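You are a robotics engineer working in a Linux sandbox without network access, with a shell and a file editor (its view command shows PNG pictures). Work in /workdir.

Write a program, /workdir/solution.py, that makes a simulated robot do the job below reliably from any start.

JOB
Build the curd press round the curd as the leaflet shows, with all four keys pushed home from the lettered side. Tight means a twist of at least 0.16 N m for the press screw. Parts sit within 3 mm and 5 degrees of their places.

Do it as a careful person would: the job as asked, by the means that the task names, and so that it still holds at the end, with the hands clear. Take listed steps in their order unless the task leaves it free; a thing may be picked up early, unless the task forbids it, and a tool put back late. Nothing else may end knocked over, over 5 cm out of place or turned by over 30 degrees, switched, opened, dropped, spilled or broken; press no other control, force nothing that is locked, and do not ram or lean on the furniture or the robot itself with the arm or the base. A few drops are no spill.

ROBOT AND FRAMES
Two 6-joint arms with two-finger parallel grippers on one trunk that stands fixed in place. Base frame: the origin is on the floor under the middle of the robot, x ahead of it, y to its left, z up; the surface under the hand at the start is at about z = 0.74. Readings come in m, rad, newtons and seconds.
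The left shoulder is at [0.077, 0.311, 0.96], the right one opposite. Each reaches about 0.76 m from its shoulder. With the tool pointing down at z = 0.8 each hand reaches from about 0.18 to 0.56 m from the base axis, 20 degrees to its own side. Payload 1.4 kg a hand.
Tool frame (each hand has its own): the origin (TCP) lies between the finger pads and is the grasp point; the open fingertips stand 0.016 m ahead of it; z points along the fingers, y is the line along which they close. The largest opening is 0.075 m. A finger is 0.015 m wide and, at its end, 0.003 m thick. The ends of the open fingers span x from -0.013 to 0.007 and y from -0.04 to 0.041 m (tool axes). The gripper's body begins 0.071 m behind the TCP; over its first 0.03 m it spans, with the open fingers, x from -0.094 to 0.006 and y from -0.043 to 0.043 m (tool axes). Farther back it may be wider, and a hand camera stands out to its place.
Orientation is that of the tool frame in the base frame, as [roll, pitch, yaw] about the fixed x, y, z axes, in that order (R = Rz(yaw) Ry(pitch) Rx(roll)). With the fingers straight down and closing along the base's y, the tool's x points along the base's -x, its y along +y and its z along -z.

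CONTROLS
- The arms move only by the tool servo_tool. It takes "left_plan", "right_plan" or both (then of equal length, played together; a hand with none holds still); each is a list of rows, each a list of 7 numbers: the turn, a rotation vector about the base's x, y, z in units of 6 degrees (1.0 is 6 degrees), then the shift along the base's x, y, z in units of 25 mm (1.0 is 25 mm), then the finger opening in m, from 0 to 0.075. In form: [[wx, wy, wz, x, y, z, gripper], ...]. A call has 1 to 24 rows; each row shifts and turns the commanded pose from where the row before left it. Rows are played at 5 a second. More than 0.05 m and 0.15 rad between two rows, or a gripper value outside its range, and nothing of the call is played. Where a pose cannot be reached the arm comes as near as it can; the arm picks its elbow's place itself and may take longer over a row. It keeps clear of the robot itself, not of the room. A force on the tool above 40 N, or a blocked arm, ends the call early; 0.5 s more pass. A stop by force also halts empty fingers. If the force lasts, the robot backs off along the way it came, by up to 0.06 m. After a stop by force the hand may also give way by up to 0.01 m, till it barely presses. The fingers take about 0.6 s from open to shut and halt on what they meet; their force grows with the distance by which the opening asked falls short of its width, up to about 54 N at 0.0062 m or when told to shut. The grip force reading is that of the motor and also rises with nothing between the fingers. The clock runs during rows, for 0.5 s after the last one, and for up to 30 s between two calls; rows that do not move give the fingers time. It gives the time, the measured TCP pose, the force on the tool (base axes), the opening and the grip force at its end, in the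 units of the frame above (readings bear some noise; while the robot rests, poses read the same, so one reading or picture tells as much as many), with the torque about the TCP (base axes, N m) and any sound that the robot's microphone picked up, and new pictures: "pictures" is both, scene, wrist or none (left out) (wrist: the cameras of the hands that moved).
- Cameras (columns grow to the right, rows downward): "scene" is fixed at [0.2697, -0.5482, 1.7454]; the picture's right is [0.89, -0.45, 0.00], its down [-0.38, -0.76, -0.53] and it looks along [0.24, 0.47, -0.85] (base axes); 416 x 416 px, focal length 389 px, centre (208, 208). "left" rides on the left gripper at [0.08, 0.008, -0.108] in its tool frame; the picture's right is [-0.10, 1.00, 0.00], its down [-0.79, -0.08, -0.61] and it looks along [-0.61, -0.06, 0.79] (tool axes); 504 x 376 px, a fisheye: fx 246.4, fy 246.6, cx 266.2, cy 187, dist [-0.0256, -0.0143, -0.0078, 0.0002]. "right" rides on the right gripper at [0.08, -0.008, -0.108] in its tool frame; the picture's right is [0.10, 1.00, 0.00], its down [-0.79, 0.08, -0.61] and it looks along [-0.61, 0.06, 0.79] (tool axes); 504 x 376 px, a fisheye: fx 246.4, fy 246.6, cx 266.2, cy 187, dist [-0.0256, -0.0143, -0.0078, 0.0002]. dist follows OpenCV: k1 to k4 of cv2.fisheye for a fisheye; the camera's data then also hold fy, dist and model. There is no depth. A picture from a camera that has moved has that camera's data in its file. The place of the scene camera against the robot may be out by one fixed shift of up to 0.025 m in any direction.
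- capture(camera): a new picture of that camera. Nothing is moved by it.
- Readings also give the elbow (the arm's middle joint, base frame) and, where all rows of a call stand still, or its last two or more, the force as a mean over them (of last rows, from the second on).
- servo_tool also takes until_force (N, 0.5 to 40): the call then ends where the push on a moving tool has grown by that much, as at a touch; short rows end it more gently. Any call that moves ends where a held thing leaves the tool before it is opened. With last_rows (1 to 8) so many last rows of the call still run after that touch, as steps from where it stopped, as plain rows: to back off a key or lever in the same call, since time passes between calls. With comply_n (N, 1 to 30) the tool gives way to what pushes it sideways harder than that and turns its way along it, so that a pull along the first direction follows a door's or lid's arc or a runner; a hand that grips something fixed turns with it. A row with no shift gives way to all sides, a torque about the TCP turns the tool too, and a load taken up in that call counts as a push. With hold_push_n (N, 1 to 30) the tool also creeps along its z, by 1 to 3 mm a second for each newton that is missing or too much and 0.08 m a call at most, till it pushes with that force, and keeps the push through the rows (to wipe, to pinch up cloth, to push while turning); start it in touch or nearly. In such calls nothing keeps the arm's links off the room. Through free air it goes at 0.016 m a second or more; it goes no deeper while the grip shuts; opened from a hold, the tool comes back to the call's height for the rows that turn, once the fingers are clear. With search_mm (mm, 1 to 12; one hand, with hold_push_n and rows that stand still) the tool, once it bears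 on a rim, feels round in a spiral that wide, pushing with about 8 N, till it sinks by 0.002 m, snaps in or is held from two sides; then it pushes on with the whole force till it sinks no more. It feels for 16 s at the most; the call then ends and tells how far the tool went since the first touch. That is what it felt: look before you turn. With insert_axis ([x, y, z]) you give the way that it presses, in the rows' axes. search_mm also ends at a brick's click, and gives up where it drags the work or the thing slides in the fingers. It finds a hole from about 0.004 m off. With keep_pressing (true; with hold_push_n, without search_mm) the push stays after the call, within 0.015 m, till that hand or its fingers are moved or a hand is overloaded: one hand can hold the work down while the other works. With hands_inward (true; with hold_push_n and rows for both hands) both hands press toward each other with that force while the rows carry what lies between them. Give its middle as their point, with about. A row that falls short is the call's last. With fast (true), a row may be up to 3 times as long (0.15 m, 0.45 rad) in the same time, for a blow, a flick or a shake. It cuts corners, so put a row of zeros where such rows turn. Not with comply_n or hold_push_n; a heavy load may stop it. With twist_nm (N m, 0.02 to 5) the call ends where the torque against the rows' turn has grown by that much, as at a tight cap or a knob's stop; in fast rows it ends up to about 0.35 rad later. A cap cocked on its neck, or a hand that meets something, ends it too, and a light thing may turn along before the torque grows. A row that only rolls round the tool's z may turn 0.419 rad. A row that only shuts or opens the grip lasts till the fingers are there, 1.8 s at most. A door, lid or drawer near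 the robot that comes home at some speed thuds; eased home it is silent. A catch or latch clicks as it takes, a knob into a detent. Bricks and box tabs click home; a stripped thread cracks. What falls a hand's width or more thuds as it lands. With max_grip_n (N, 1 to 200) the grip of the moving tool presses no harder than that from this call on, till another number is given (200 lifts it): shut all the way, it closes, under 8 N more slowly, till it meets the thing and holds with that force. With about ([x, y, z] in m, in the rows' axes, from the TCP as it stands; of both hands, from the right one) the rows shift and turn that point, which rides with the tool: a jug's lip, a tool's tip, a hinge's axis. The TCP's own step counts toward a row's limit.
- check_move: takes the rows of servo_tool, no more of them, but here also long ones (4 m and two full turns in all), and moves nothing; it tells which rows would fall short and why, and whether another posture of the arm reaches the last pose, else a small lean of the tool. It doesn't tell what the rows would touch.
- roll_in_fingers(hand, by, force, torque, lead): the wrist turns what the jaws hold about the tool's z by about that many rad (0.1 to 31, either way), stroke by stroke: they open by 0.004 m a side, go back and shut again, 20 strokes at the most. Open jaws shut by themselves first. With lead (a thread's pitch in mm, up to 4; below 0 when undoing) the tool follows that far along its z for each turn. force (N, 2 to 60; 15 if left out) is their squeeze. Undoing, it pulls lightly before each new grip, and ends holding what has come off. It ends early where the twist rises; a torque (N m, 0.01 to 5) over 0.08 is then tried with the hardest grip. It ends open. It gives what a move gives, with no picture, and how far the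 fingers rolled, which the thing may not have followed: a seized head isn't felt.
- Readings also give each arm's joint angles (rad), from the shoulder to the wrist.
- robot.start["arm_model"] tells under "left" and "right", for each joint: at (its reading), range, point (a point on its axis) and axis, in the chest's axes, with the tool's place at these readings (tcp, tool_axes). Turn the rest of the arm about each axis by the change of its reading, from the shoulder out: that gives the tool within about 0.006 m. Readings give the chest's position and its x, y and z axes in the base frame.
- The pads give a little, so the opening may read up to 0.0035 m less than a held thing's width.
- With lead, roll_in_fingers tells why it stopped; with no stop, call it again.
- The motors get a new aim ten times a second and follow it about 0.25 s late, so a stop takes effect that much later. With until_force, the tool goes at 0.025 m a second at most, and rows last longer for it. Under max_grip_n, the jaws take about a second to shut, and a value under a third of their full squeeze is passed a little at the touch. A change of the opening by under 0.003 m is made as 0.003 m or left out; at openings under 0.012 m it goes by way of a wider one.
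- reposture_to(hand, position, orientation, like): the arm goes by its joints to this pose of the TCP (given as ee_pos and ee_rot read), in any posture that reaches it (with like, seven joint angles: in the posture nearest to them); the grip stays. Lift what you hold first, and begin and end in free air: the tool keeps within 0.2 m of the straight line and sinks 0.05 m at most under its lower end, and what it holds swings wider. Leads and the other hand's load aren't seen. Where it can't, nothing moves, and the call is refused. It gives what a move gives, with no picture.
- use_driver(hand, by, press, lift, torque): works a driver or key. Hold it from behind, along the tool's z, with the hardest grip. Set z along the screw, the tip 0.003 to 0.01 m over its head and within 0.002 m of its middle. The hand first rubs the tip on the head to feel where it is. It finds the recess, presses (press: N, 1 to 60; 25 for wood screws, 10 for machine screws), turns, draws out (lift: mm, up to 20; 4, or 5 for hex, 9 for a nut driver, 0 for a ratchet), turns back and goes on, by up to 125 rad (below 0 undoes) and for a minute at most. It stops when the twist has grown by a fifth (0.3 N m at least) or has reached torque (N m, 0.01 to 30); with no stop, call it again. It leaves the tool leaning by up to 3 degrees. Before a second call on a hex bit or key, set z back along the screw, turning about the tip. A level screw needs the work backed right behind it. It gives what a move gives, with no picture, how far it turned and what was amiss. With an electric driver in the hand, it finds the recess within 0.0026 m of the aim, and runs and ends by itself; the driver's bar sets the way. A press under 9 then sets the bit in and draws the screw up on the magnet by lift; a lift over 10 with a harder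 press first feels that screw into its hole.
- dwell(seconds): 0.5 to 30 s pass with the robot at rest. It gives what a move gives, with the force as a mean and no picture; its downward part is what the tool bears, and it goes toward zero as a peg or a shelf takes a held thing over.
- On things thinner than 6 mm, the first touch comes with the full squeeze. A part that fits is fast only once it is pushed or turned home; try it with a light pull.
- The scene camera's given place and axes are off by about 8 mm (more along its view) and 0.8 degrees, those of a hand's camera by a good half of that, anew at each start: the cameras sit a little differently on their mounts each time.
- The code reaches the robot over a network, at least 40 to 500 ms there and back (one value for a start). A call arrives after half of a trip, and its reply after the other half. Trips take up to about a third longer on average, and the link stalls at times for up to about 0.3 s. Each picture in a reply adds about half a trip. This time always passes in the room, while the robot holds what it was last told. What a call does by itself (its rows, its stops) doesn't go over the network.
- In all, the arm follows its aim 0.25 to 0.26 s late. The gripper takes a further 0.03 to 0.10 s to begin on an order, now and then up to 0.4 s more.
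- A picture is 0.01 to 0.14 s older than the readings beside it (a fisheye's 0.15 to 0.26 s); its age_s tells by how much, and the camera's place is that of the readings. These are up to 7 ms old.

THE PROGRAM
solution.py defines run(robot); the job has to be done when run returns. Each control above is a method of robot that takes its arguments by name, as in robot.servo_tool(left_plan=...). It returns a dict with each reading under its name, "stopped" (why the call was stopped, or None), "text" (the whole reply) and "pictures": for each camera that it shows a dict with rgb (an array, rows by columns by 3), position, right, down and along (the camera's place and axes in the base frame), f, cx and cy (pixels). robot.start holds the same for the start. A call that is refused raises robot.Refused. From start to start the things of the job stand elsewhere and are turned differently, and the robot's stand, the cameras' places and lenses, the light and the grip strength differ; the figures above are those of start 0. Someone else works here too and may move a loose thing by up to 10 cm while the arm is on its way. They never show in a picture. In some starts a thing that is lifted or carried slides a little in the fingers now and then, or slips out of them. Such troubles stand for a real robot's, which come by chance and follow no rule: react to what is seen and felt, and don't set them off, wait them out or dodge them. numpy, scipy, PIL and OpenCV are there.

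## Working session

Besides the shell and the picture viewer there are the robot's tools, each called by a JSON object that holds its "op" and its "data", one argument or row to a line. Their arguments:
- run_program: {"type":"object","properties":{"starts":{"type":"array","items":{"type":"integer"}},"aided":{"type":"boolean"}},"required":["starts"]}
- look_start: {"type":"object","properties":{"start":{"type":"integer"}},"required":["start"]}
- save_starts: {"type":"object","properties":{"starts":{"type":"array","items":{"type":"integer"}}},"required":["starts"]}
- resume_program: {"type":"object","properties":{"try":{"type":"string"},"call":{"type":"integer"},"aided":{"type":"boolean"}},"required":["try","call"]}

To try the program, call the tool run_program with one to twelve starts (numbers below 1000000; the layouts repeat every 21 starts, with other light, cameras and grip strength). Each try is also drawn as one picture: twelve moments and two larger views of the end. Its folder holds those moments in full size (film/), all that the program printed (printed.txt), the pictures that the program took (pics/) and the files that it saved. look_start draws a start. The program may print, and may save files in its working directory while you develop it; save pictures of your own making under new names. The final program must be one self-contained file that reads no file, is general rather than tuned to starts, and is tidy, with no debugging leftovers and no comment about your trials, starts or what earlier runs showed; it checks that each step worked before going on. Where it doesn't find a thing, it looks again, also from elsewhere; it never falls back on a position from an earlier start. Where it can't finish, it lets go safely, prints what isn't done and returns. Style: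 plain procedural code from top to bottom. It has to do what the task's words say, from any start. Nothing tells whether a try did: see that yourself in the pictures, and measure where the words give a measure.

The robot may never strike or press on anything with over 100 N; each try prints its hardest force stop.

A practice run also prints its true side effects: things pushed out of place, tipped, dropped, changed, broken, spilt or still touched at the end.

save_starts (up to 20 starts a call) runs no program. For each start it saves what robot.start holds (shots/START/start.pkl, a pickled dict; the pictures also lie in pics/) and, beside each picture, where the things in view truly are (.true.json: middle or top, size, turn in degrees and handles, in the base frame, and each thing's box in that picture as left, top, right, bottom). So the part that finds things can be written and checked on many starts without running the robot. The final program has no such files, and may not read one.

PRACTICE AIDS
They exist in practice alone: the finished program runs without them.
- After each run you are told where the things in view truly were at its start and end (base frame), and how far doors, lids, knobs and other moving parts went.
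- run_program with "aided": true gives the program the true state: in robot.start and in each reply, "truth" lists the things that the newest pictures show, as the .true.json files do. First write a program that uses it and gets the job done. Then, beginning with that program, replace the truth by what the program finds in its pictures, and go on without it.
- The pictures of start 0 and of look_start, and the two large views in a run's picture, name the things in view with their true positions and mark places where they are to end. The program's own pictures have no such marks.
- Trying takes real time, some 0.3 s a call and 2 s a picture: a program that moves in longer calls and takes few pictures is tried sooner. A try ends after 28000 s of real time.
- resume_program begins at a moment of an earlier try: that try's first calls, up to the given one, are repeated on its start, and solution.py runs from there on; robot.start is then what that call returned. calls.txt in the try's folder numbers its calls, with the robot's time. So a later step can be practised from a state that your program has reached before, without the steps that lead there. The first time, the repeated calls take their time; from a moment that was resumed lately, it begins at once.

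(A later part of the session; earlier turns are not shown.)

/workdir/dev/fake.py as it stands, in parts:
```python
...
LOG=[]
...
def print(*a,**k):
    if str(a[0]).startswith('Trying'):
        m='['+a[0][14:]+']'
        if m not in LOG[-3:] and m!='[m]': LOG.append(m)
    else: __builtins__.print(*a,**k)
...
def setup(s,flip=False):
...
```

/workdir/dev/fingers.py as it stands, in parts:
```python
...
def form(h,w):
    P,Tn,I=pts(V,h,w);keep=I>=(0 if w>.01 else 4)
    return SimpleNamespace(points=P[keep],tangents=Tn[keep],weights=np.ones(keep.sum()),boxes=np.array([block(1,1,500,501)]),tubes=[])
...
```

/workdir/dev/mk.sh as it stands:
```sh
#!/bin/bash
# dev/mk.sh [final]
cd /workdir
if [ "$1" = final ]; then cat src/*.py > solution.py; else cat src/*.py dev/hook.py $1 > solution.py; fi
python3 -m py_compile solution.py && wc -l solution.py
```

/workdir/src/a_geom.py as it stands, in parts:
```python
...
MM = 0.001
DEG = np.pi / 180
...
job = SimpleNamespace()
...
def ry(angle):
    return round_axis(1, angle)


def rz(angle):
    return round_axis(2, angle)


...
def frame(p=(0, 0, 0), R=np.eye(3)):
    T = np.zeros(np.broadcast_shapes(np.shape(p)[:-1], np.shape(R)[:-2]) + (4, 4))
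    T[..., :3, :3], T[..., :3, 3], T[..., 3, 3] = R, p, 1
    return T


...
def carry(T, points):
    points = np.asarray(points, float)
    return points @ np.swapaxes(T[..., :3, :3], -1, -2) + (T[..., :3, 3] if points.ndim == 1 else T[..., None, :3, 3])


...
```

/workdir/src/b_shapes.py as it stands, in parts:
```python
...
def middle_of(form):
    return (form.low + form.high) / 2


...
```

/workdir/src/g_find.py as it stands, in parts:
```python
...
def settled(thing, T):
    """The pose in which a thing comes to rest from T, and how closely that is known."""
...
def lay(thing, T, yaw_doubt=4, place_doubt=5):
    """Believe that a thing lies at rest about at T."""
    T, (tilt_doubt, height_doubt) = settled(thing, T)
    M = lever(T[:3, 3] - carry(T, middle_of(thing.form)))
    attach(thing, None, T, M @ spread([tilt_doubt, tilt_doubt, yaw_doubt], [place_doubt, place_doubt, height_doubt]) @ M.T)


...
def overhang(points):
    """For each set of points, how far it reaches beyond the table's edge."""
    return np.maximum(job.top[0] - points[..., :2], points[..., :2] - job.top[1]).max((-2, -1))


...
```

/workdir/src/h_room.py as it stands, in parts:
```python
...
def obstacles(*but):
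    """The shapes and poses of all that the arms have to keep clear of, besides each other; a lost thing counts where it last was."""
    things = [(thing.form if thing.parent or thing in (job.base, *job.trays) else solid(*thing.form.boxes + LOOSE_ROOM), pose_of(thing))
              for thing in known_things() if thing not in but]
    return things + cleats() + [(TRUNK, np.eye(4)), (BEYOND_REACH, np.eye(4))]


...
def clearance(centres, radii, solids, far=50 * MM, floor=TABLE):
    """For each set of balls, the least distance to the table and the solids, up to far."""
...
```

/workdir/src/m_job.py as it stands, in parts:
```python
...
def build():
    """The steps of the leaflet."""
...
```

```bash
cd /workdir && cat src/k_skills.py
```

```text
# ---------------------------------------------------------------- taking and putting

TRIES = 12
ENTRIES = 5
GRIP_FORCES = {"curd": 3.5}
LIGHT_GRIP = 8
FULL_GRIP = 200
SQUASHES = {"curd": 10 * MM}


def way_out(arm, T, width, thing):
    marks = rate_visit(arm, T[None], np.array([width]), obstacles(thing), np.zeros(1))[:, 0]
    return ways_out(T)[marks.argmax()]


def withdraw(arm, thing, T, why):
    """Give up taking a thing, and go back to T; the thing has to be searched for."""
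    thing.lost = True
    glide(arm, T)
    raise Trouble(why)


def take(arm, thing, grasp):
    """Close the hand on a thing, looking at it twice on the way; only lightly if it is askew in a rack, where it cannot right itself.

    The grasp counts as one that has missed till the hand has the thing.
    """
    tool, width, span = grasp.tool[0], grasp.width[0], grasp.span[0]
    planned = pose_of(thing) @ tool
    thing.misses.append(planned)
    way = way_out(arm, planned, span, thing)
    make_way(arm, reachable(arm, planned)[None])
    start = shifted(planned, 45 * MM * way)
    travel(arm, start, opening_for(span))
    trusted, thing.confirmed = thing.confirmed or thing.parent in (job.base, *job.built), False
    if thing.seat is None:
        loosen(thing, spread([0.3, 0.3, 1], [1, 1, 0.3]))
    for back in (18 * MM, 0):
        if not look(arm, thing) and not trusted:
            withdraw(arm, thing, start, f"the {thing.name} is not where it was")
        if norm(gap(planned, pose_of(thing) @ tool) * [0.05, 0.05, 0.05, 1, 1, 1]) > 12 * MM:
            thing.misses.pop()
            raise Trouble(f"the {thing.name} lies otherwise than was thought")
        if back:
            glide(arm, shifted(pose_of(thing) @ tool, back * way))
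    if land(arm, pose_of(thing) @ tool) > 4.5 * MM:
        withdraw(arm, thing, start, f"the fingers do not get round the {thing.name}")
    askew = (span - width) * (thing.parent in job.trays)
    set_fingers(arm, 0, max_grip_n=LIGHT_GRIP if askew else GRIP_FORCES.get(thing.name, FULL_GRIP))
    if not -SQUASHES.get(thing.name, 4.5 * MM) < arm.width - width < askew + 2.5 * MM:
        set_fingers(arm, opening_for(span))
        withdraw(arm, thing, start, f"the fingers missed the {thing.name}")
    thing.misses.pop()
    error = gap(np.eye(4), inv(pose_of(arm)) @ pose_of(thing) @ tool)
    attach(thing, arm, nudged(np.eye(4), error * [0, 1, 0, 1, 0, 1]) @ inv(grasp.gripped[0]), np.zeros((6, 6)))
    loosen(thing, slide_of(thing, [0.7, 2, 0.7], [1.5, 0.4, 1.5]))
    if thing.name == "follower":
        loosen(thing, spread([0, 0, 3], 0, thing.local))
    arm.held, arm.grip_width = thing, width


def lift(arm):
    """Draw the held thing up from where it lies, or out of its seat, into which it falls back if it slips; then grip it firmly unless it is soft."""
    thing, seat = arm.held, arm.held.seat
    out = -seat_way(seat) * max(seat.depth - misfit(thing, seat)[0] + 10 * MM, 25 * MM) if seat else 25 * MM * Z
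    if seat and seat.on:
        thing.seat = Node(**{**vars(seat), "drop": -seat.way[2] * seat.depth * 2})
        bear(arm, seat.foot, (pose_of(thing), 0, 3))
    land(arm, shifted(pose_of(arm), out))
    thing.seat = None
    if thing.name not in GRIP_FORCES:
        set_fingers(arm, 0, max_grip_n=FULL_GRIP)
    inspect(arm, thing, None)


def draw_out(arm):
    """Lift the held part if it is still in the mouth of a seat."""
    seat = arm.held.seat
    if seat and sunk(arm.held, seat, seat.sole).max() > -3 * MM:
        lift(arm)


def look_with_both(arm, *things):
    return look(arm, job.base, *job.built, *things) + look(other_arm(arm), job.base, *job.built, *things)


def inspect(arm, thing, seat):
    """Look at a part, and with both cameras if it has to fit a seat on another; whether it showed.

    In the fingers, the curd is narrower than it is by itself, and is apt to slide down.
    """
    if arm.held is thing:
        loosen(thing, slide_of(thing, [0.03, 0.4, 0.03], [0.3, 0.02, 10 if thing.name == "curd" else 0.3]))
        thing.form = curd_shape(arm.width / MM - 1) if thing.name == "curd" else thing.form
    if seat is None or seat.on is None:
        return bool(look(arm, thing))
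    seen = look_with_both(arm, thing)
    if job.base not in seen:
        lose(job.base, "the base is not where it was")
    return thing in seen


def station_watcher(arm, seat, anew=False):
    """Bring the other hand's camera to where it sees the held part go in, from a different side, and if anew from another than so far."""
    thing, watcher = arm.held, other_arm(arm)
    inward = (thing.form.points - seat.foot) @ (seat.local[:3, :3].T @ seat.way)
    span = (10 if seat.way[2] else 25) * MM
    off = np.abs(inward - min(0, misfit(thing, seat)[0] - seat.depth) + span)
    rim = thing.form.points[off <= max(span, off.min()) + 1 * MM]
    points = carry(pose_of(thing), thinned(rim, 24))
    own, last = (unit(pose_of(hand.camera)[:3, 3] - points.mean(0)) for hand in (arm, watcher))
    closing = pose_of(arm)[:3, 1]
    home = seat_pose(seat) @ inv(thing.local)
    postures = [arm.q, posture(arm, home), posture(arm, shifted(home, 45 * MM * way_out(arm, home, arm.width, thing)))]
    screens = [part for q in postures if np.isfinite(q).all() for part in arm_solids(arm, q, opening_for(arm.width))]
    watch(watcher, points, lambda ways: (ways @ own) ** 2 + 2 * (1 - np.abs(ways @ closing)) + np.abs(ways[:, 2] - 0.55)
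          + anew * np.maximum(ways @ last, 0) ** 8, screens)


def side_view(viewer, thing, seat):
    """The points of a part that stand out of its seat, and the cost of looking at them along its way in or from the side as so far."""
    way, inward = seat_way(seat), thing.form.points @ (seat.local[:3, :3].T @ seat.way)
    points = carry(seat_pose(seat), thinned(thing.form.points[inward < inward.min() + 20 * MM], 24))
    last = unit(pose_of(viewer.camera)[:3, 3] - points.mean(0))
    return points, lambda ways: 1.5 * (ways @ way) ** 2 + np.maximum(ways @ last, 0) ** 8


def examine(arm, thing, seat):
    """Look at a part in its seat anew with both hands; if it does not sit there, it has to be taken again."""
    for viewer, other in itertools.permutations((arm, other_arm(arm))):
        watch(viewer, *side_view(viewer, thing, seat), arm_solids(other, other.q, other.width))
    look_with_both(arm, thing)
    if not sits(thing, seat):
        thing.seat = moved_seat(seat, np.zeros(3))
        raise Trouble(f"the {thing.name} has not stayed in its place")


def bear(arm, point, *stages):
    """Move the held part through stages, each a pose for it, a force that it exerts at a point and a number of rows."""
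    point = carry(arm.held.local, point)
    postures, efforts = [arm.q], [arm.command - arm.slack * JOINT_STICKING - arm.q]
    for T, force, rows in stages:
        q = reachable(arm, T @ inv(arm.held.local))
        postures.extend(np.linspace(postures[-1], q, rows + 1)[1:])
        efforts.extend(np.linspace(efforts[-1], give(arm, q, force * np.ones(3), point) + burden(arm, q), rows + 1)[1:])
    drive(arm, np.array(postures), np.array(efforts))


def line_up(arm, seat, anew):
    """Hold the part just before the mouth of its seat; if anew, have it watched from elsewhere."""
    thing = arm.held
    if anew and seat.on is not None:
        station_watcher(arm, seat, anew)
    for _ in range(3):
        glide(arm, entry_pose(seat, -5 * MM, 1, 1) @ inv(thing.local))
        if seat.on is None:
            return
        inspect(arm, thing, seat)
        if norm(carry(pose_of(thing), seat.toe) - carry(entry_pose(seat, -5 * MM, 1, 1), seat.toe)) < 3.5 * MM:
            return


def set_toe(arm, seat):
    """Set the part's toe into the mouth of its seat."""
    T = entry_pose(seat, min(seat.depth, 4 * MM), 1, 1)
    bear(arm, seat.toe, (T, 0, 5), (T, 0.8 * bool(seat.shoves) * seat_way(seat), 3))


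def toe_offset(thing, seat):
    """Where a part's toe is, from its place in the seat, along the axes of what has the seat."""
    return (carry(pose_of(thing), seat.toe) - carry(seat_pose(seat), seat.toe)) @ pose_of(seat.on)[:3, :3]


def enter(arm, seat):
    """Shove the part's toe into the corner of its seat and right it there; whether it stayed in."""
    thing, way, aside = arm.held, seat_way(seat), np.abs(np.sign(seat.aside))
    set_toe(arm, seat)
    for shove in seat.shoves:
        slanted, aside = aside, aside * (shove == 0)
        force, deep = pose_of(seat.on)[:3, :3] @ shove, sunk(thing, seat, seat.toe)
        bear(arm, seat.toe, (entry_pose(seat, deep, aside, slanted), 2 * way + force, 7),
             (entry_pose(seat, min(seat.depth, deep + 4 * MM), aside, slanted), way + 0.45 * force, 4))
        deep = sunk(thing, seat, seat.toe)
        if deep < (2.5 if aside.any() else 0.8) * MM or toe_offset(thing, seat) @ unit(shove) > 7.5 * MM:
            return False
        if not aside.any():
            deep, down = (min(seat.depth, deep), 0) if seat.drop else (deep, way)
            bear(arm, seat.foot, (entry_pose(seat, deep), 2.5 * down + 0.8 * force, 7), (entry_pose(seat, min(seat.depth, deep + 4 * MM)), 1.5 * down, 5))
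    return True


def enter_grooves(arm, seat):
    """Get an end board's toe into one groove, and then swing its heel into the other; whether both stayed in.

    The side boards lean away at a touch, so the board is shoved only along them and is steered across them.
    """
    def stage(deep, across, slanted, swing, down, along, rows):
        T = entry_pose(moved_seat(seat, across * MM * Y), deep * MM, 0, np.array([*slanted, 0]))
        return pivot(carry(T, seat.toe), swing * np.sign(seat.aside[0]) * DEG * Z) @ T, along * shove - down * Z, rows

    board, shove = arm.held, pose_of(seat.on)[:3, :3] @ seat.shoves[0]
    set_toe(arm, seat)
    bear(arm, seat.toe, stage(sunk(board, seat, seat.toe) / MM, 0, (1, 1), 1.2, 1.6, 1, 7), stage(7, 0, (1, 1), 1.2, 1, 0.45, 4))
    if sunk(board, seat, seat.toe) < 1.5 * MM or toe_offset(board, seat) @ unit(seat.shoves[0]) > 7.5 * MM:
        return False
    bear(arm, seat.toe, stage(6, 2, (1, 1), 1.2, 0.3, 0.15, 5))
    across = 2 + 0.6 * np.clip(2 - toe_offset(board, seat)[1] / MM, -2.5, 2.5)
    bear(arm, seat.foot, stage(6, across, (1, 0.25), 1.2, 0.5, 0.1, 6), stage(6, across, (1, 0.25), -0.6, 0.8, 0.45, 6))
    bear(arm, seat.foot, stage(7, across, (0, 0), 0, 1.2, 0.45, 6), stage(13, 0.5, (0, 0), 0, 0.3, 0, 4))
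    if sunk(board, seat, seat.foot) < 5 * MM:
        return False
    bear(arm, seat.foot, *(stage(15, -0.5, (0, 0), swing, 0, 0, 4) for swing in (1.5, -1.5, 0)))
    return True


def push(arm, seat):
    """Push the held part along its seat till it is home, wriggling it where it sticks; how deep it has got."""
    thing, way, stalls = arm.held, seat_way(seat), 0
    deep = sunk(thing, seat, seat.foot)
    while deep < seat.depth - 2 * MM and stalls < (3 if deep > 3 * MM else 2):
        ahead = entry_pose(seat, min(seat.depth, deep + (12 if deep > 8 * MM else 7) * MM))
        turns = [pose_of(seat.on)[:3, :3] @ np.roll(seat.way, k) * s * 1.5 * DEG for k in range(3) for s in BOTH if stalls]
        wriggles = [(pivot(carry(ahead, seat.foot), vector) @ ahead, 1.5 * stalls * way, 3) for vector in turns]
        bear(arm, seat.foot, *wriggles, (ahead, 1.5 * stalls * way, 4))
        deep, before = sunk(thing, seat, seat.foot), deep
        stalls = stalls + 1 if deep < before + 3 * MM else 0
    return deep


def rest_in(arm, seat, deep):
    """Press the held part lightly down and let the seat take its weight, unless it is to drop in."""
    weight, down = np.outer([-WEIGHTS[arm.held.name], seat.way[2]], Z) * (seat.drop == 0)
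    bear(arm, seat.foot, (entry_pose(seat, min(seat.depth, deep + 2 * MM)), weight + 1.5 * down, 4),
         (entry_pose(seat, min(seat.depth, deep + 1 * MM)), weight + 0.7 * down, 2))


def is_in(thing, seat):
    """Whether a part is so far in its seat that it stays there when it is let go."""
    short, beside, angle = misfit(thing, seat)
    deep = min(seat.depth - short, 16 * MM)
    enough = short < 5 * MM if thing.form is END_BOARD else deep >= min(0.55 * seat.depth, 16 * MM)
    return enough and beside < 2.5 * MM + 0.3 * deep and angle < 8 * DEG


def agreement(thing, T):
    """How well the newest pictures of both hands show a part at T."""
    fits = []
    for arm in job.arms:
        arm.view.pose = pose_of(arm.camera)
        fits.append(fit(arm.view, thing.form, T, firmness(0.7, 0.5), in_the_way(thing, arm.view), (1.5, 1.0, 0.7)))
    return sum(found.score * found.length for found in fits) / (sum(found.length for found in fits) + 20)


def find_handle(screw):
    """The screw turns freely in its thread, so its handle is sought all round if it is not as expected; whether it shows."""
    if agreement(screw, pose_of(screw)) < 0.5:
        turns = frame(R=rz(np.arange(0, 180, 10) * DEG))
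        marks = np.array([agreement(screw, pose_of(screw) @ T) for T in turns])
        if marks.max() > max(0.42, marks[0] + 0.1):
            screw.local = screw.local @ turns[marks.argmax()]
            loosen(screw, spread([0.5, 0.5, 6], 1))
            for arm in job.arms:
                observe(arm.view, screw)
    return agreement(screw, pose_of(screw)) > 0.35


def sits(thing, seat):
    """Whether a part that was let go sits in its seat, as far as the pictures tell."""
    short, beside, angle = misfit(thing, seat)
    if seat.on is None:
        return thing is not job.base or (beside < 15 * MM and angle < 7 * DEG)
    if seat.rest or thing.form is SCREW:
        return (seat.rest > 0 or find_handle(thing)) and is_in(thing, seat)
    if seat.depth - sunk(thing, seat, seat.sole).min() > 1.9 * MM or beside > (2 if thing.name in SQUASHES else 2.7) * MM or angle > 3 * DEG:
        margin = np.interp(abs(short) + beside, [5 * MM, 15 * MM], [-0.02, 0.08])
        if agreement(thing, seat_pose(seat)) < max(0.45, agreement(thing, pose_of(thing)) + margin):
            return False
    attach(thing, seat.on, seat.local, spread(1, 1.2 if thing.name in SQUASHES else 0.5))
    for arm in job.arms:
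        observe(arm.view, thing)
    return True


def leave(arm, seat):
    """Count the held part as lying in its seat, or else on what is under it."""
    thing, arm.held = arm.held, None
    thing.form = thing.kind.form
    if seat is None or seat.on is None:
        lay(thing, pose_of(thing), 1.5, 1.5)
    else:
        fall = np.clip(misfit(thing, seat)[0], 0, seat.drop) * seat.way
        attach(thing, seat.on, shifted(inv(pose_of(seat.on)) @ pose_of(thing), fall), spread(1.2, 1 + np.abs(seat.way)))


def release(arm, seat):
    """Open the hand and draw it back."""
    way = way_out(arm, pose_of(arm), arm.grip_width, arm.held)
    leave(arm, seat)
    set_fingers(arm, opening_for(arm.grip_width))
    glide(arm, shifted(pose_of(arm), 45 * MM * way))


def abandon(arm):
    """Draw the hand back from a thing that has slipped out; it is lost unless it was in the mouth of its seat."""
    thing, seat = arm.held, arm.held.seat
    if not (seat and seat.on and sunk(thing, seat, seat.toe) > -0.2 * seat.drop and misfit(thing, seat)[1] < 6 * MM):
        thing.seat, thing.lost = None, True
    release(arm, thing.seat)


def holds(arm, seat, attempt):
    """Whether the held part may be let go; the curd, which nothing guides, has to have come down near enough to its place.

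    A part that has met something each time that it was to be put down is in the end left on top of that.
    """
    thing = arm.held
    if seat.on is None:
        return thing is job.base or thing.name in SQUASHES or misfit(thing, seat)[0] < 6 * (1 + thing.balks) * MM
    if thing.name in SQUASHES:
        return misfit(thing, seat)[1] < (1.3 + 0.6 * attempt) * MM
    shake(thing, seat)
    inspect(arm, thing, seat)
    return is_in(thing, seat)


def insert(arm, seat):
    """Work the held part into a seat; after a miss it is drawn back and aimed a little differently."""
    thing = arm.held
    for attempt in range(ENTRIES):
        across = np.roll(seat.way, 1) * np.cos(2.4 * attempt) + np.roll(seat.way, 2) * np.sin(2.4 * attempt)
        aimed = moved_seat(seat, across * max(0, attempt - 1) * 0.7 * MM)
        inside_already = attempt == 0 and engaged(thing, seat)
        if not inside_already:
            line_up(arm, aimed, attempt == 2)
        if inside_already or (enter_grooves if thing.form is END_BOARD and seat.on else enter)(arm, aimed):
            rest_in(arm, aimed, push(arm, aimed))
            if holds(arm, seat, attempt):
                return
        out = max(0, sunk(thing, seat, seat.sole).max()) + 5 * MM
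        bear(arm, seat.foot, (pose_of(thing), 0, 3), (shifted(pose_of(thing), -out * seat_way(seat)), 0, 4 + int(out / (5 * MM))))
        if seat.on is None:
            thing.balks += 1
            raise Trouble(f"something lies where the {thing.name} was to be put down")
        shake(thing, seat)
    thing.awkward = True
    lose(job.base, f"the {thing.name} did not go in")


def shake(thing, seat):
    """Allow for what pushing may have moved: the press, the part that has the seat, and a part in the fingers."""
    loosen(job.base, spread([0, 0, 0.1], [0.3, 0.3, 0]) if seat.way[2] else spread([0, 0, 0.5], [1, 1, 0]))
    if seat.on is not job.base:
        loosen(seat.on, spread(0.4, 0.4))
    if thing.parent in job.arms:
        loosen(thing, slide_of(thing, [0.3, 1.5, 0.3], [0.7, 0.1, 0.7]))


def put(arm, seat):
    """Bring the held part into a seat, let go of it and see that it sits there."""
    thing = arm.held
    if not engaged(thing, seat):
        draw_out(arm)
        make_way(arm, reachable(arm, seat_pose(seat) @ inv(thing.local))[None])
        travel(arm, entry_pose(seat, -15 * MM, 1, 1) @ inv(thing.local))
    thing.seat = seat
    if seat.on is not None:
        station_watcher(arm, seat)
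    inspect(arm, thing, seat)
    insert(arm, moved_seat(seat, -seat.drop * seat.way))
    release(arm, seat)
    if not inspect(arm, thing, seat) and seat.on is None:
        lose(thing, f"the {thing.name} is not where it was put")
    if not sits(thing, seat):
        examine(arm, thing, seat)


def poke(key):
    """Push a key that is part of the way in right home with shut fingertips, harder each time that it is seen to be short."""
    seat = moved_seat(key.seat, key.seat.way * key.seat.rest)
    arm, T = plan_poke(key, seat)
    hold = inv(T) @ seat_pose(seat)
    make_way(arm, reachable(arm, T)[None])
    travel(arm, shifted(T, -seat_way(seat) * (misfit(key, seat)[0] + 15 * MM)), 0)
    inspect(arm, key, seat)
    for force in (3, 4.5, 6):
        attach(key, arm, hold, np.zeros((6, 6)))
        arm.held, arm.grip_width = key, 0
        try:
            bear(arm, seat.foot, (entry_pose(seat, min(seat.depth, push(arm, seat))), force * seat_way(seat), 6))
        finally:
            leave(arm, seat)
        felt = misfit(key, seat)[0]
        key.local = shifted(seat.local, -seat.way * max(0, felt))
        glide(arm, entry_pose(seat, seat.depth - felt - 15 * MM) @ inv(hold))
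        shake(key, seat)
        if not inspect(arm, key, seat) and felt < -9 * MM:
            lose(key, f"the {key.name} is not in its hole")
        if misfit(key, seat)[0] < 1.2 * MM:
            break
    if not sits(key, seat):
        raise Trouble(f"the {key.name} has not gone home")


def advance(thing, seats):
    """Take a part one move on toward one of its seats; whether it is home."""
    if job.base.lost and thing.parent in job.arms:
        draw_out(thing.parent)
    for part in (job.base, thing):
        if part.lost:
            seek(part)
    if thing.seat in seats and thing.parent not in job.arms:
        if thing.seat.rest:
            poke(thing)
        else:
            examine(job.arms[1], thing, thing.seat)
        return True
    plan = plan_move(thing, seats)
    if plan.arm.held is None:
        take(plan.arm, thing, plan.grasp)
        if not engaged(thing, plan.seat):
            lift(plan.arm)
            plan = plan_move(thing, seats)
    thing.detours += plan.seat not in seats
    put(plan.arm, plan.seat)
    return plan.seat in seats and not plan.seat.rest


def persist(failure, step, *arguments):
    """Repeat a step till it tells that it is done."""
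    job.berth = BERTH
    for _ in range(TRIES):
        try:
            arm, job.in_the_way = job.in_the_way, None
            if arm is not None:
                park(arm)
            if step(*arguments):
                return
        except SETBACKS as trouble:
            print(f"Trying again: {trouble}")
    raise Trouble(failure)


def install(thing, seats):
    """Get a part into one of its seats, whatever it takes: searching, taking it anew, trying again."""
    persist(f"the {thing.name} could not be put in its place", advance, thing, seats)
    thing.seats = seats
    if thing is not job.base:
        job.built.append(thing)


def seen_home(key):
    """Whether a look with the right hand, from one of up to three sides, shows that a key is home."""
    arm, seat = job.arms[1], moved_seat(key.seat, key.seat.way * key.seat.rest)
    for _ in range(3):
        _, T = best_view(arm, *side_view(arm, key, seat))
        try:
            travel(arm, pose_of(arm) if T is None else T, WIDE)
        except Trouble:
            continue
        if key in look(arm, job.base, *job.built, key):
            return misfit(key, seat)[0] < 1.2 * MM
    return False


def recheck(key):
    """See that a key has stayed home; else push it home again, or fetch it back."""
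    job.built.remove(key)
    loosen(key, spread(0.3, [0.2, 5, 0.2], key.local))
    if seen_home(key):
        job.built.append(key)
    else:
        install(key, key.seats)
```

```bash
cd /workdir && cat src/m_job.py; cat src/j_move.py
```

```text
# ---------------------------------------------------------------- the job

HALF_TURNS, QUARTER_TURNS, EIGHTH_TURNS = (rz(np.arange(n) * 2 * np.pi / n) for n in (2, 4, 8))
KEY_TURNS = [ry(k * np.pi / 2) for k in range(4)]


def begin(robot):
    job.robot, job.covariance, job.nodes, job.things, job.built = robot, np.zeros((0, 0)), [], [], []
    job.chance, job.berth, job.in_the_way, job.tight = np.random.default_rng(0), BERTH, None, False
    job.arms = [add_arm(name) for name in HANDS]
    job.trays, job.base = [add_thing(name + " tray") for name in HANDS], add_thing("base")
    take_readings(robot.start)
    for arm in job.arms:
        arm.q_seen = arm.q


def overlook():
    """Take four pictures of the table with each hand; only one hand at a time is over the middle."""
    for arm in job.arms:
        arm.views = [None] * 4
    for order in ((1, 1), (3, 3), (0, 2), (2, 0)):
        for arm, k in zip(job.arms, order):
            travel(arm, lookouts(arm, 0)[k], WIDE)
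            picture = job.robot.capture(camera=arm.name)["pictures"][arm.name]
            if k == 1:
                find_camera(arm, picture)
            take_view(arm, picture)
            arm.views[k] = keep_view(arm)
    return True


def survey_side(arm, tray, names):
    """Find a tray and the loose parts on its side; if the tray does not show, take other pictures for the next try."""
    middle, over, far, near = arm.views
    get_bearings(over)
    observe(over, job.base)
    if not find_tray(arm, tray, [over, middle, far, near]):
        arm.views = [view_from(arm, T) for T in lookouts(arm, 1)]
        return False
    for name in names:
        find(add_thing(name, arm.side), arm.views, side_region(arm, inner=0.03))
    return True


def survey():
    """Find the base, the trays and the parts; a part that is hidden now is searched for when its turn comes."""
    persist("the table cannot be overlooked", overlook)
    if not find(job.base, [arm.views[0] for arm in job.arms], ((0.33, -0.2), (0.66, 0.2)), count=3):
        persist("the base is nowhere to be seen", seek, job.base)
    for arm, tray, names in zip(job.arms, job.trays, (("curd", "plate", "follower", "pad"), ("beam", "screw"))):
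        persist(f"the {tray.name} is nowhere to be seen", survey_side, arm, tray, names)
    job.top = table_top([view for arm in job.arms for view in arm.views])


def find_lettered_side():
    """Look at the long sides of the base, and turn what is known of it so that its -y is the side with the keyholes."""
    base, signs, options = job.base, [(0, 0, 0)], []
    if base.lost:
        seek(base)
    for arm, side in itertools.product(job.arms, BOTH):
        T = pose_of(base)
        holes = carry(T, np.array([[x, 66.5 * side, -18.7] for x in (-100, -90, 90, 100)]) * MM)
        options.append((*best_view(arm, holes, lambda ways: 2.5 - 2.5 * side * ways @ T[:3, 1]), arm))
    for _, T, arm in sorted(options, key=lambda option: option[0]):
        if T is not None:
            travel(arm, T, WIDE)
            if not look(arm, base):
                lose(base, "the base is not where it was")
            signs += keyhole_signs(arm.view, base)
        side, shows, weight = np.array(signs).T
        total = side * shows @ weight
        if np.sign(total) * (side * np.maximum(shows, 0)) @ weight > 2.5 and abs(total) > 0.6 * weight.sum():
            break
    if abs(total) < max(2.5, 0.4 * weight.sum()):
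        raise Trouble("the keyholes of the base do not show")
    base.local = base.local @ frame(R=HALF_TURNS[int(total > 0)])


def base_seats():
    """Places on the bare table between the trays where both arms reach the press, its lettered side to the right with room for the keys."""
    x, y, yaw = np.array(list(itertools.product(range(400, 481, 10), range(-100, 101, 5), (-25, -20, -15, -10, -5)))).T
    cost = np.abs(x - 420) / 40 + np.abs(y) / 100 + np.abs(yaw + 15) / 20
    poses = frame(np.column_stack([x * MM, y * MM, np.full(len(x), TABLE + 45 * MM)]), rz(yaw * DEG))
    rim = carry(poses, BASE.points[BASE.points[:, 2] < -39 * MM][::3])
    cost += np.maximum(overhang(rim) / (20 * MM) - 0.5, 0)
    for solids, wanted in (([(tray.form, tray.local) for tray in job.trays], 12 * MM), (obstacles(job.base, *job.trays), 30 * MM)):
        room = clearance(rim + 5 * MM * Z, 0, solids, floor=0)
        cost += np.where(room > 5 * MM, np.maximum(1 - room / wanted, 0), np.inf)
    lanes = carry(poses, np.array([(x, y, -18.7) for x in (-100, 100) for y in range(-75, -200, -10)]) * MM)
    cost += np.maximum(1 - clearance(lanes, 8 * MM, obstacles(job.base, *job.trays, *parts("long key"), *parts("upright")), floor=0) / (15 * MM), 0)
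    return [seat_for(job.base, None, poses[k, :3, 3] / MM, poses[k, :3, :3], cost=cost[k]) for k in np.argsort(cost)[:3] if np.isfinite(cost[k])]


def set_base():
    """Put the base in its place; done when a look at it there shows that it lies the right way round."""
    find_lettered_side()
    if job.base.seat is not None and sits(job.base, job.base.seat):
        return True
    install(job.base, base_seats())
    return False


def parts(name):
    """The parts of a kind, the nearest first."""
    return sorted((thing for thing in job.things if thing.name == name), key=lambda thing: np.inf if thing.local is None else pose_of(thing)[0, 3])


def seats_for(thing, on, place, turns, *entry, **more):
    return [seat_for(thing, on, place, R, *entry, **more) for R in turns]


def fit_part(thing, *seat, **more):
    install(thing, seats_for(thing, *seat, **more))


def build():
    """The steps of the leaflet."""
    base = job.base
    (plate,), (curd,), (follower,), (pad,), (beam,), (screw,) = map(parts, ("plate", "curd", "follower", "pad", "beam", "screw"))
    side_boards, end_boards, uprights, long_keys, short_keys = map(parts, ("side board", "end board", "upright", "long key", "short key"))
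    persist("the base could not be set out with its lettered side to the right", set_base)
    fit_part(plate, base, (0, 0, -3), HALF_TURNS, -Z, 3, (3, -2.5, 0), (2.8, 4, 0), [(2.6, 2.6, 0)])
    fit_part(curd, base, (0, 0, 8), HALF_TURNS)
    for board, side, R in zip(side_boards, BOTH, HALF_TURNS):
        fit_part(board, base, (0, 37.4 * side, -12), [R], -Z, 12, (4, 3 * side, 0), (3.5, 4.5, 0), [(0, 3, 0), (3.5, 0, 0)])
    for board, end in zip(end_boards, (1, -1)):
        fit_part(board, base, (50 * end, 0, 0), HALF_TURNS, -Z, 62, (2.5 * end, -1.2, 0), (10, 8, 0), [(2.6, 0, 0)])
    fit_part(follower, base, (0, 0, 48), HALF_TURNS, -Z, 14, (3, -2.5, 0), (3.3, 4.9, 0), [(2.8, 0.9, 0)])
    fit_part(pad, follower, (0, 0, 23), QUARTER_TURNS, -Z, 8, (2.5 * np.sign(follower.local[0, 0]), 0, 0), (9, 0, 0), [(2.8, 0, 0)])
    mortises = [seats_for(uprights[0], base, (100 * end, 0, -32), HALF_TURNS, -Z, 32, (3 * end, 3, 0), (7, 7, 0), [(3, 3, 0)]) for end in (1, -1)]
    uprights[0].stopovers = mortises[1]
    for upright, seats in zip(uprights, mortises):
        install(upright, seats)
    for key, end in zip(sorted(long_keys, key=lambda key: -pose_of(key)[1, 3]), BOTH):
        fit_part(key, base, (100 * end, -65, -18.7), KEY_TURNS, Y, 88, rest=42)
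    fit_part(beam, base, (0, 0, 100.5), HALF_TURNS, -Z, 46)
    for key, upright in zip(short_keys, uprights):
        flip = HALF_TURNS[int(upright.local[0, 0] < 0)].round()
        fit_part(key, upright, flip @ [0, -20, 159.5], [flip @ R for R in KEY_TURNS], flip @ Y, 31, rest=7)
    fit_part(screw, beam, (0, 0, 3), EIGHTH_TURNS, -Z, 19, (2 * np.sign(beam.local[0, 0]), 0, 0), (8, 0, 0), [(2.5, 0, 0)], drop=10)
    for key in long_keys + short_keys:
        recheck(key)
    persist("the screw does not go down", tighten, screw, 1.6 * MM)
    for key in short_keys:
        recheck(key)
    persist("the screw does not become tight", tighten, screw, -np.inf)
    for key in short_keys + long_keys:
        recheck(key)


def stand_clear(arm):
    """Put down what the hand still holds, and draw the arm back to its rest."""
    if arm.held is not None:
        put(arm, plan_move(arm.held, []).seat)
    park(arm)
    return True


def run(robot):
    begin(robot)
    try:
        survey()
        build()
    except SETBACKS as trouble:
        left_over = [thing.name for thing in job.things if thing.name in GRASPS and thing not in (job.base, *job.built)]
        print(f"The press is not finished: {trouble}. Not in place: {', '.join(left_over) or 'nothing'}. The screw is {'' if job.tight else 'not '}tight.")
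    for arm in job.arms:
        try:
            persist(f"The {arm.name} hand is not clear.", stand_clear, arm)
        except Trouble as trouble:
            print(trouble)


# ---------------------------------------------------------------- moving the soft arms

ROW_UNITS = np.repeat([6 * DEG, 25 * MM], 3)
WEIGHTS = {"base": 9.5, "plate": 0.3, "curd": 1.9, "side board": 0.9, "end board": 0.3, "follower": 0.4, "pad": 0.4,
           "upright": 0.7, "long key": 0.1, "beam": 1.4, "short key": 0.1, "screw": 0.8}


def give(arm, q, force, point):
    """How far the joints yield when the tool exerts a force at a point of its own frame."""
    axes, points, T = chain(arm.side, q)
    return (np.cross(axes, carry(T, point)[..., None, :] - points) * force[..., None, :]).sum(-1) / JOINT_STIFFNESS


def burden(arm, q):
    """How far the joints yield to the weight of what the hand holds."""
    if arm.held is None:
        return 0 * q
    return give(arm, q, WEIGHTS[arm.held.name] * Z, carry(arm.held.local, middle_of(arm.held.form)))


def lose(thing, why):
    thing.lost = True
    raise Trouble(why)


def send(arm, commands, **options):
    """Have the robot play commanded postures, one a row, and see that the hand still has what it held."""
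    T = chain(arm.side, np.vstack([arm.command, commands]))[2]
    steps = gap(T[:-1], T[1:])
    parts = np.maximum(norm(steps[:, :3]) / 0.149, norm(steps[:, 3:]) / 0.049).astype(int) + 1
    rows = [[*map(float, step / ROW_UNITS), float(arm.opening)] for step in np.repeat(steps / parts[:, None], parts, 0)]
    for first in range(0, len(rows), 24):
        try:
            reply = job.robot.servo_tool(**{arm.name + "_plan": rows[first:first + 24]}, **options)
        except job.robot.Refused as refusal:
            raise Trouble(f"a move of the {arm.name} arm was refused: {refusal}") from refusal
        ended = reply["stopped"] or "out of reach" in reply["text"]
        if ended:
            break
    arm.command = None if ended else commands[-1]
    take_readings(reply)
    thing = arm.held
    if thing is not None and arm.grip_width > 0 and (arm.width < 0.55 * arm.grip_width - 1 * MM or "left the tool" in (reply["stopped"] or "")):
        abandon(arm)
        raise Trouble(f"the {thing.name} slipped out of the fingers")
    if reply["stopped"]:
        raise Trouble(f"the {arm.name} arm was stopped: {reply['stopped']}")
    if "meet the other arm" in reply["text"]:
        job.in_the_way, job.berth = other_arm(arm), job.berth + 15 * MM
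        raise Trouble(f"the other arm is in the way of the {arm.name} one")


def drive(arm, postures, efforts, **options):
    """Command postures, the first being the present one, so that the joints get there with the efforts in spite of their sticking."""
    wanted, commands = postures + efforts, []
    arm.slack = np.clip((arm.command - wanted[0]) / JOINT_STICKING, -1, 1)
    for q, step in zip(wanted[1:], np.diff(wanted, axis=0)):
        arm.slack = np.clip(arm.slack + step / 0.0008, -1, 1)
        commands.append(q + arm.slack * JOINT_STICKING)
    send(arm, commands + commands[-1:], **options)


def trim(arm, start, goal):
    """Put a part of the miss at the end of a move down to the command, unless the arm hardly moved; how large the miss is.

    If that has not helped the last time, the arm is blocked, and it is taken back.
    """
    left, meant, reached, commanded = chain(arm.side, np.array([start, goal, arm.q, arm.command]))[2]
    miss = norm((reached - meant)[:3, 3])
    if miss > max(arm.hoped, 6 * MM):
        arm.command, arm.hoped = arm.command - arm.trim, np.inf
    elif miss < max(20 * MM, norm((reached - left)[:3, 3])):
        share = np.interp(miss / MM, (2, 6, 20, 60), (0.25, 0.8, 0.3, 0.1))
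        arm.trim = np.nan_to_num(joints_for(arm.side, nudged(commanded, share * gap(meant, reached))) - arm.command)
        arm.command, arm.hoped = arm.command + arm.trim, miss * (1 - share / 2) if miss > 5 * MM else np.inf
    return miss


def follow(arm, path, pace=1.0):
    """Go through free air along postures, starting and stopping gently."""
    T = chain(arm.side, path)[2]
    steps = gap(T[:-1], T[1:])
    along = np.r_[0, np.cumsum(np.maximum(norm(steps[:, :3]) / 0.14, norm(steps[:, 3:]) / 0.042) / pace + 1e-9)]
    marks = np.linspace(0, along[-1], int(along[-1] / 20) + 2)
    for start, end in zip(marks, marks[1:]):
        ramp = np.arange(1, int(end - start) + 4)
        speeds = np.minimum(np.minimum(ramp, ramp[::-1]), 3)
        ticks = start + (end - start) * np.cumsum(speeds) / speeds.sum()
        postures = np.vstack([arm.q, np.column_stack([np.interp(ticks, along, joint) for joint in path.T])])
        drive(arm, postures, burden(arm, postures))
        if trim(arm, postures[0], postures[-1]) > 20 * MM:
            raise Trouble(f"the {arm.name} arm is held up")


def reachable(arm, T):
    q = posture(arm, T)
    if leeway(q).min() < -0.02:
        raise Trouble(f"the {arm.name} arm cannot reach far enough")
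    return q


def glide(arm, T, pace=0.35):
    """Take the tool straight to T."""
    reachable(arm, T)
    path = posture(arm, between(pose_of(arm), T, 12))
    follow(arm, path[np.isfinite(path).all(1)], pace)


def land(arm, T):
    """glide, and again while the tool has come to rest too far off and is not blocked; how far off it is in the end."""
    miss = np.inf
    for _ in range(4):
        glide(arm, T)
        miss, before = norm((pose_of(arm) - T)[:3, 3]), miss
        if miss < 1.8 * MM or (miss > 0.8 * before and before > 4 * MM):
            break
    return miss


def set_fingers(arm, opening, **options):
    arm.opening = opening
    send(arm, [arm.command], **options)


def rest_pose(arm):
    return frame([0.29, 0.45 * arm.side, 1.0], aim(20 * arm.side, 5))


def go_along(arm, path, opening):
    if path is None:
        raise Trouble(f"the {arm.name} arm finds no free way")
    arm.opening = opening
    follow(arm, path, 1.0 if arm.held is None else 0.75)


def park(arm):
    """Send an arm to its rest; if the other one bars the way, that goes to its own rest first."""
    def way_home(arm):
        return route(arm, reachable(arm, rest_pose(arm)), arm.width)

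    other, path = other_arm(arm), way_home(arm)
    if path is None:
        go_along(other, way_home(other), other.opening)
        path = way_home(arm)
    go_along(arm, path, arm.opening)


def make_way(arm, postures):
    """Send the other arm to its rest if it is near where this one is going."""
    other = other_arm(arm)
    if arm_gap(arm, postures, arm_solids(other, other.q, other.width)).min() < 5 * MM:
        park(other)


def travel(arm, T, opening=None):
    """Take the tool to T round all that is in the way."""
    goal, opening = reachable(arm, T), arm.opening if opening is None else opening
    make_way(arm, goal[None])
    path = route(arm, goal, max(opening, arm.width))
    if path is None:
        park(other_arm(arm))
        path = route(arm, goal, max(opening, arm.width))
    if path is None:
        park(arm)
        path = route(arm, goal, max(opening, arm.width))
    go_along(arm, path, opening)


# ---------------------------------------------------------------- looking

def vantages():
    """Camera poses all round the origin that have it in a part of the picture which the fingers leave free."""
    bearing, height, distance, roll, aside = np.array(list(itertools.product(
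        range(0, 360, 20), (22, 35, 48, 62, 78), (0.17, 0.22, 0.29), range(-90, 91, 30), (-30, 0, 30)))).T
    sight = rz(bearing * DEG) @ ry(-(90 + height) * DEG) @ rz(-90 * DEG)
    return frame(-sight[:, :, 2] * distance[:, None], sight @ rz(roll * DEG) @ rx(-18 * DEG) @ ry(aside * DEG))


VANTAGES = vantages()


def best_view(arm, points, slant, screens=(), nearest=0.0):
    """The cost and the tool pose of the best look at points; slant gives the cost of each direction to look from."""
    cameras = shifted(VANTAGES, points.mean(0))
    tools = cameras @ inv(arm.camera.local)
    q, solids = posture(arm, tools), obstacles()
    live = (leeway(q) > 0.08) & (norm(VANTAGES[:, :3, 3]) > nearest)
    offsets = VANTAGES[live, :3, 3]
    cost = norm(offsets) / 0.15 + slant(unit(offsets)) + 0.12 * norm(q[live] - arm.q) + 2 * np.maximum(0.25 - leeway(q[live]), 0)
    eyes, which = np.unique(cameras[live, :3, 3].round(5), axis=0, return_inverse=True)
    starts, ends, hidden = np.repeat(eyes, len(points), 0), np.tile(points, (len(eyes), 1)), False
    for form, T in solids + list(screens):
        hidden = hidden | hidden_by(form.boxes, carry(inv(T), starts), carry(inv(T), ends), -1 * MM)
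    cost += 4 * np.reshape(hidden, (len(eyes), len(points))).mean(1)[which.ravel()]
    order = np.argsort(cost)
    for some in np.split(order, range(60, len(order), 60)):
        free = (arm_room(arm, q[live][some], WIDE, solids) > 19 * MM) & (arm_gap(arm, q[live][some], screens) > -5 * MM)
        if free.any():
            return cost[some[free.argmax()]], tools[live][some[free.argmax()]]
    return np.inf, None


def watch(arm, points, slant, screens):
    """Take an arm's camera to the best look at points that it can get to while the other arm stays where it is."""
    _, T = best_view(arm, points, slant, screens)
    path = None if T is None else route(arm, posture(arm, T), WIDE)
    try:
        go_along(arm, path, WIDE)
    except Trouble:
        job.in_the_way = None


def look(arm, *things):
    """Take a picture and learn from it where the things are; which of them it showed."""
    age_wobble(other_arm(arm))
    take_view(arm, job.robot.capture(camera=arm.name)["pictures"][arm.name])
    get_bearings(arm.view)
    return [thing for thing in things if is_known(thing) and track(arm.view, thing)]


def slide_of(thing, turns, shifts):
    """The covariance of a held thing's turning about the finger pads and sliding between them."""
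    M = lever(thing.local[:3, 3] - PAD_POINT * Z)
    return M @ spread(turns, shifts) @ M.T


def buried(thing, T):
    """Whether a part at T would reach farther into the press than it does in its seat."""
    if thing.seat is None or thing.seat.on is None:
        return False
    press = [(part.form, pose_of(part)) for part in (job.base, *job.built)]
    there, seated = clearance(carry(np.array([T, seat_pose(thing.seat)]), thing.form.points), 0, press)
    return there < min(seated, 0) - 2 * MM


def track(view, thing):
    """observe, allowing for the thing having slid in the fingers or been nudged if the picture fits that clearly better."""
    found = sighting(view, thing)
    if (found.score < 0.8 or found.strain > 20) and found.length > 30 and thing not in (*job.trays, *job.built):
        kept = job.covariance.copy()
        if thing.parent in job.arms:
            loosen(thing, slide_of(thing, [1, 7, 1], [5, 0.7, 5]))
        else:
            loosen(thing, spread(4, 4) if thing.seat and thing.seat.on else spread([3, 3, 5], [6, 6, 2.5]))
        other = sighting(view, thing)
        sound = not buried(thing, other.pose) and (thing is not job.base or (other.score > 0.65 and other.length > 400))
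        margin = 0.25 if thing.parent in job.trays else 0.1
        if other.score - 0.004 * other.strain > found.score - 0.004 * found.strain + margin and credible(other) and sound:
            found = other
        else:
            job.covariance = kept
    if credible(found):
        learn(*found.lesson)
    return credible(found)


def lookouts(arm, scatter):
    """Four tool poses from which an arm's camera overlooks its side of the table; with scatter, new ones each time."""
    poses = []
    for usual in ((0.42, 0.15, 1.0, -40, 20), (0.36, 0.33, 0.99, 0, 5), (0.48, 0.35, 0.98, 5, 25), (0.31, 0.33, 0.97, 0, 0)):
        x, y, z, yaw, lean = (usual + scatter * job.chance.uniform(-1, 1, (20, 5)) * (0.03, 0.05, 0.01, 15, 6)).T
        T = frame(np.column_stack([x, y * arm.side, z]), aim(yaw * arm.side, lean))
        poses.append(T[np.minimum(leeway(posture(arm, T)), 0.1).argmax()])
    return poses


def view_from(arm, T):
    travel(arm, T, WIDE if arm.held is None else None)
    seen = look(arm, *(thing for thing in (*job.trays, job.base) if not thing.lost))
    if not job.base.lost and job.base not in seen:
        found = sighting(arm.view, job.base)
        if found.length > 300 and found.score < 0.3:
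            lose(job.base, "the base is not where it was")
    return keep_view(arm)


def seek(thing):
    """Search for a thing: from above where it last was, from above that side of the table, and then from above the other."""
    last = frame([0.42, 0.33 * thing.side, TRAY]) if thing.local is None else pose_of(thing)
    for arm in sorted(job.arms, key=lambda arm: (arm.held is not None, -arm.side * last[1, 3])):
        views, poses = [], sorted(lookouts(arm, 1), key=lambda T: norm(T[:2, 3] - last[:2, 3]))
        if arm.held is None and arm.side * last[1, 3] > -0.1:
            toward = 3 * Z + job.chance.normal(0, 0.4, 3)
            _, close = best_view(arm, carry(last, thinned(thing.form.points, 24)), lambda ways: -ways @ toward, nearest=0.2)
            poses = poses if close is None else [close] + poses
        for T in poses:
            views.append(view_from(arm, T))
            if len(views) >= len(thing.kind.rests) and find(thing, views, side_region(arm, inner=-0.15), 0.37 if T is poses[-1] else 0.55):
                thing.confirmed = norm(carry(pose_of(thing), middle_of(thing.form)) - carry(last, middle_of(thing.form))) < 12 * MM
                if thing is job.base and thing.local[:3, 0] @ last[:3, 0] < 0:
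                    thing.local = thing.local @ frame(R=rz(np.pi))
                return True
    raise Trouble(f"the {thing.name} is nowhere to be seen")
```

```bash
cd /workdir && cat dev/det.py | head -40; cat > dev/flat.py <<'EOF'
# flat end boards at random places: does the planner get them into their seats?
exec(open('/workdir/dev/fake.py').read().split("if __name__")[0])
os.environ['ONLY']='end board'
for s in map(int,sys.argv[1:]):
    CUR=s;RNG=np.random.default_rng(s+77);t0=time.time();LOG.clear();R=setup(s%20)
    _inst2=install
    def inst(thing,seats,_i=_inst2):
        if thing.name=='end board':
            for _ in range(2000):
                c=np.r_[RNG.uniform([.3,.0],[.58,.45]),.76]
                T=frame(c,rz(RNG.uniform(0,7))@ry(np.pi/2))@frame(-middle_of(thing.form))
                U=settled(thing,T)[0];p=carry(U,thing.form.points[::2])
                if clearance(p+3*MM*Z,0,[o for o in obstacles(thing,*job.trays)],floor=0)>1*MM and overhang(p)<0:
                    lay(thing,U);thing.seat=None;LOG.append(f'flat@{(c[:2]/MM).round()} tilt{np.arccos(abs(U[2,0]))/DEG:.0f}');break
        _i(thing,seats)
    install=inst
    try: build()
    except Trouble as e: LOG.append('FAIL '+str(e))
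    install=_inst2
    print(s,' '.join(LOG),f'| {R.t:.0f}s cpu{time.time()-t0:.0f}',flush=True)
EOF
dev/mk.sh && (timeout 550 python3 dev/flat.py 0 1 2 3 4 5 > tmp/f1.txt 2>&1 & timeout 550 python3 dev/flat.py 6 7 8 9 10 11 > tmp/f2.txt 2>&1; wait; cat tmp/f1.txt tmp/f2.txt)
```

```text
exec(open('/workdir/dev/truth.py').read())
NAME={'press base':'base','drain plate':'plate','curd block':'curd','grooved board':'side board','end board':'end board','press follower':'follower','thrust pad':'pad','press upright':'upright','long key':'long key','short key':'short key','press beam':'beam','press screw':'screw','left':'left tray','right':'right tray'}
def detect_all(s,log=True):
    S=survey(s);fresh(S[0]);t0=time.time()
    job.trays=[add_thing(h+' tray') for h in HANDS];V={h:[] for h in HANDS}
    base=add_thing('base')
    for a,ks in zip(job.arms,((3,1,5),(6,1,2))):
        for k in ks:
            take_readings(S[k])
            if k==ks[0]: find_camera(a,S[k]['pictures'][a.name])
            take_view(a,S[k]['pictures'][a.name]);V[a.name].append(keep_view(a))
    find(base,[V['left'][0],V['right'][0]],((.33,-.2),(.66,.2)),count=3)
    for a,tray in zip(job.arms,job.trays):
        v=V[a.name];get_bearings(v[1]);observe(v[1],base)
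        find_tray(a,tray,[v[1],v[0],v[2]])
    for h,names in (('left',['curd','plate','follower','pad']),('right',['beam','screw'])):
        y=sorted([.03*SIDE[h],.6*SIDE[h]])
        for n in names: find(add_thing(n),V[h],((.24,y[0]),(.68,y[1])))
    TP=truth_poses(S);msg=[]
    for t in job.things:
        c=[carry(T,middle_of(t.form)) for n,T,_ in TP if NAME[n]==t.name]
        e=min(norm(np.array(c)-carry(pose_of(t),middle_of(t.form))))/MM if c and t.local is not None else -1
        msg.append(f"{t.name[:2]} {t.mark*100:.0f}"+('X' if t.local is None else '' if 0<=e<25 else '?' if e<0 else f'!{e:.0f}'))
    print(s,round(time.time()-t0),'|'.join(msg),flush=True)
    for h in HANDS:
        for v in V[h]: v.pose=pose_of(v.camera)
    return V
if False:
    for s in map(int,sys.argv[1:]):
        V=detect_all(s)
        pickle.dump([(t.name,t.local if t.local is None else pose_of(t)) for t in job.things],open(f'tmp/layout{s}.pkl','wb'))
        grid([overlay(v,[(t.form,pose_of(t)) for t in job.things if t.local is not None],2)[:560] for h in HANDS for v in V[h]],2,out=f'tmp/det{s}.png')
2824 solution.py
0 flat@[394. 143.] tilt0 enL3.6> enL0.6 w5.3 flat@[522. 341.] tilt0 enL3.2> enL0.3 | 209s cpu20
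1 flat@[417. 412.] tilt0 enL3.6> enL0.5 w5.2 flat@[534. 168.] tilt0 enL6.8> enL3.6> enL0.5 w5.2 | 232s cpu31
2 flat@[474. 230.] tilt0 enL3.5> enL0.4 w5.1 flat@[377. 425.] tilt11 enL2.9> enL0.3 | 211s cpu16
3 flat@[467. 264.] tilt0 enL3.4> enL0.5 w5.3 flat@[479. 349.] tilt0 enL3.2> enL0.2 w5.8 | 229s cpu19
4 flat@[414. 446.] tilt10 enL3.2> enL0.5 flat@[495. 344.] tilt0 enL3.3> enL0.3 | 201s cpu18
5 flat@[579. 385.] tilt0 enL3.4> enL0.5 w5.1 flat@[574. 184.] tilt13 enL3.9> enL0.5 w5.2 | 217s cpu17
6 flat@[467. 221.] tilt0 enL4.0> enL0.7 w5.1 flat@[494. 180.] tilt10 enL3.8> enL0.4 | 205s cpu22
7 flat@[505. 405.] tilt0 enL3.0> enL0.3 flat@[548. 102.] tilt0 enL3.4> enL0.3 | 216s cpu17
8 flat@[312. 212.] tilt0 enL3.5> enL0.3 w5.3 flat@[434. 396.] tilt0 enL3.2> enL0.3 | 206s cpu17
9 flat@[474. 390.] tilt0 enL3.3> enL0.3 w5.3 flat@[358. 366.] tilt0 enL3.2> enL0.3 w5.3 | 219s cpu19
10 flat@[460. 353.] tilt0 enL3.3> enL0.3 flat@[451. 226.] tilt0 enL3.3> enL0.3 w5.4 | 216s cpu22
11 flat@[358. 316.] tilt0 enL3.3> enL0.3 flat@[493. 298.] tilt9 enL3.4> enL0.5 | 206s cpu19
```

```bash
cd /workdir && echo '{"tries":12,"default":[1,2,3,4,5,6,7],"drop":[6,7]}' > dev/cfg.json && dev/mk.sh && ls runs | tail -5 && df -h . | tail -1
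```

```text
2824 solution.py
029_start80
029_start81
029_start82
029_start83
029_start84
/dev/vda        252G  8.4G   73G  11% /
```

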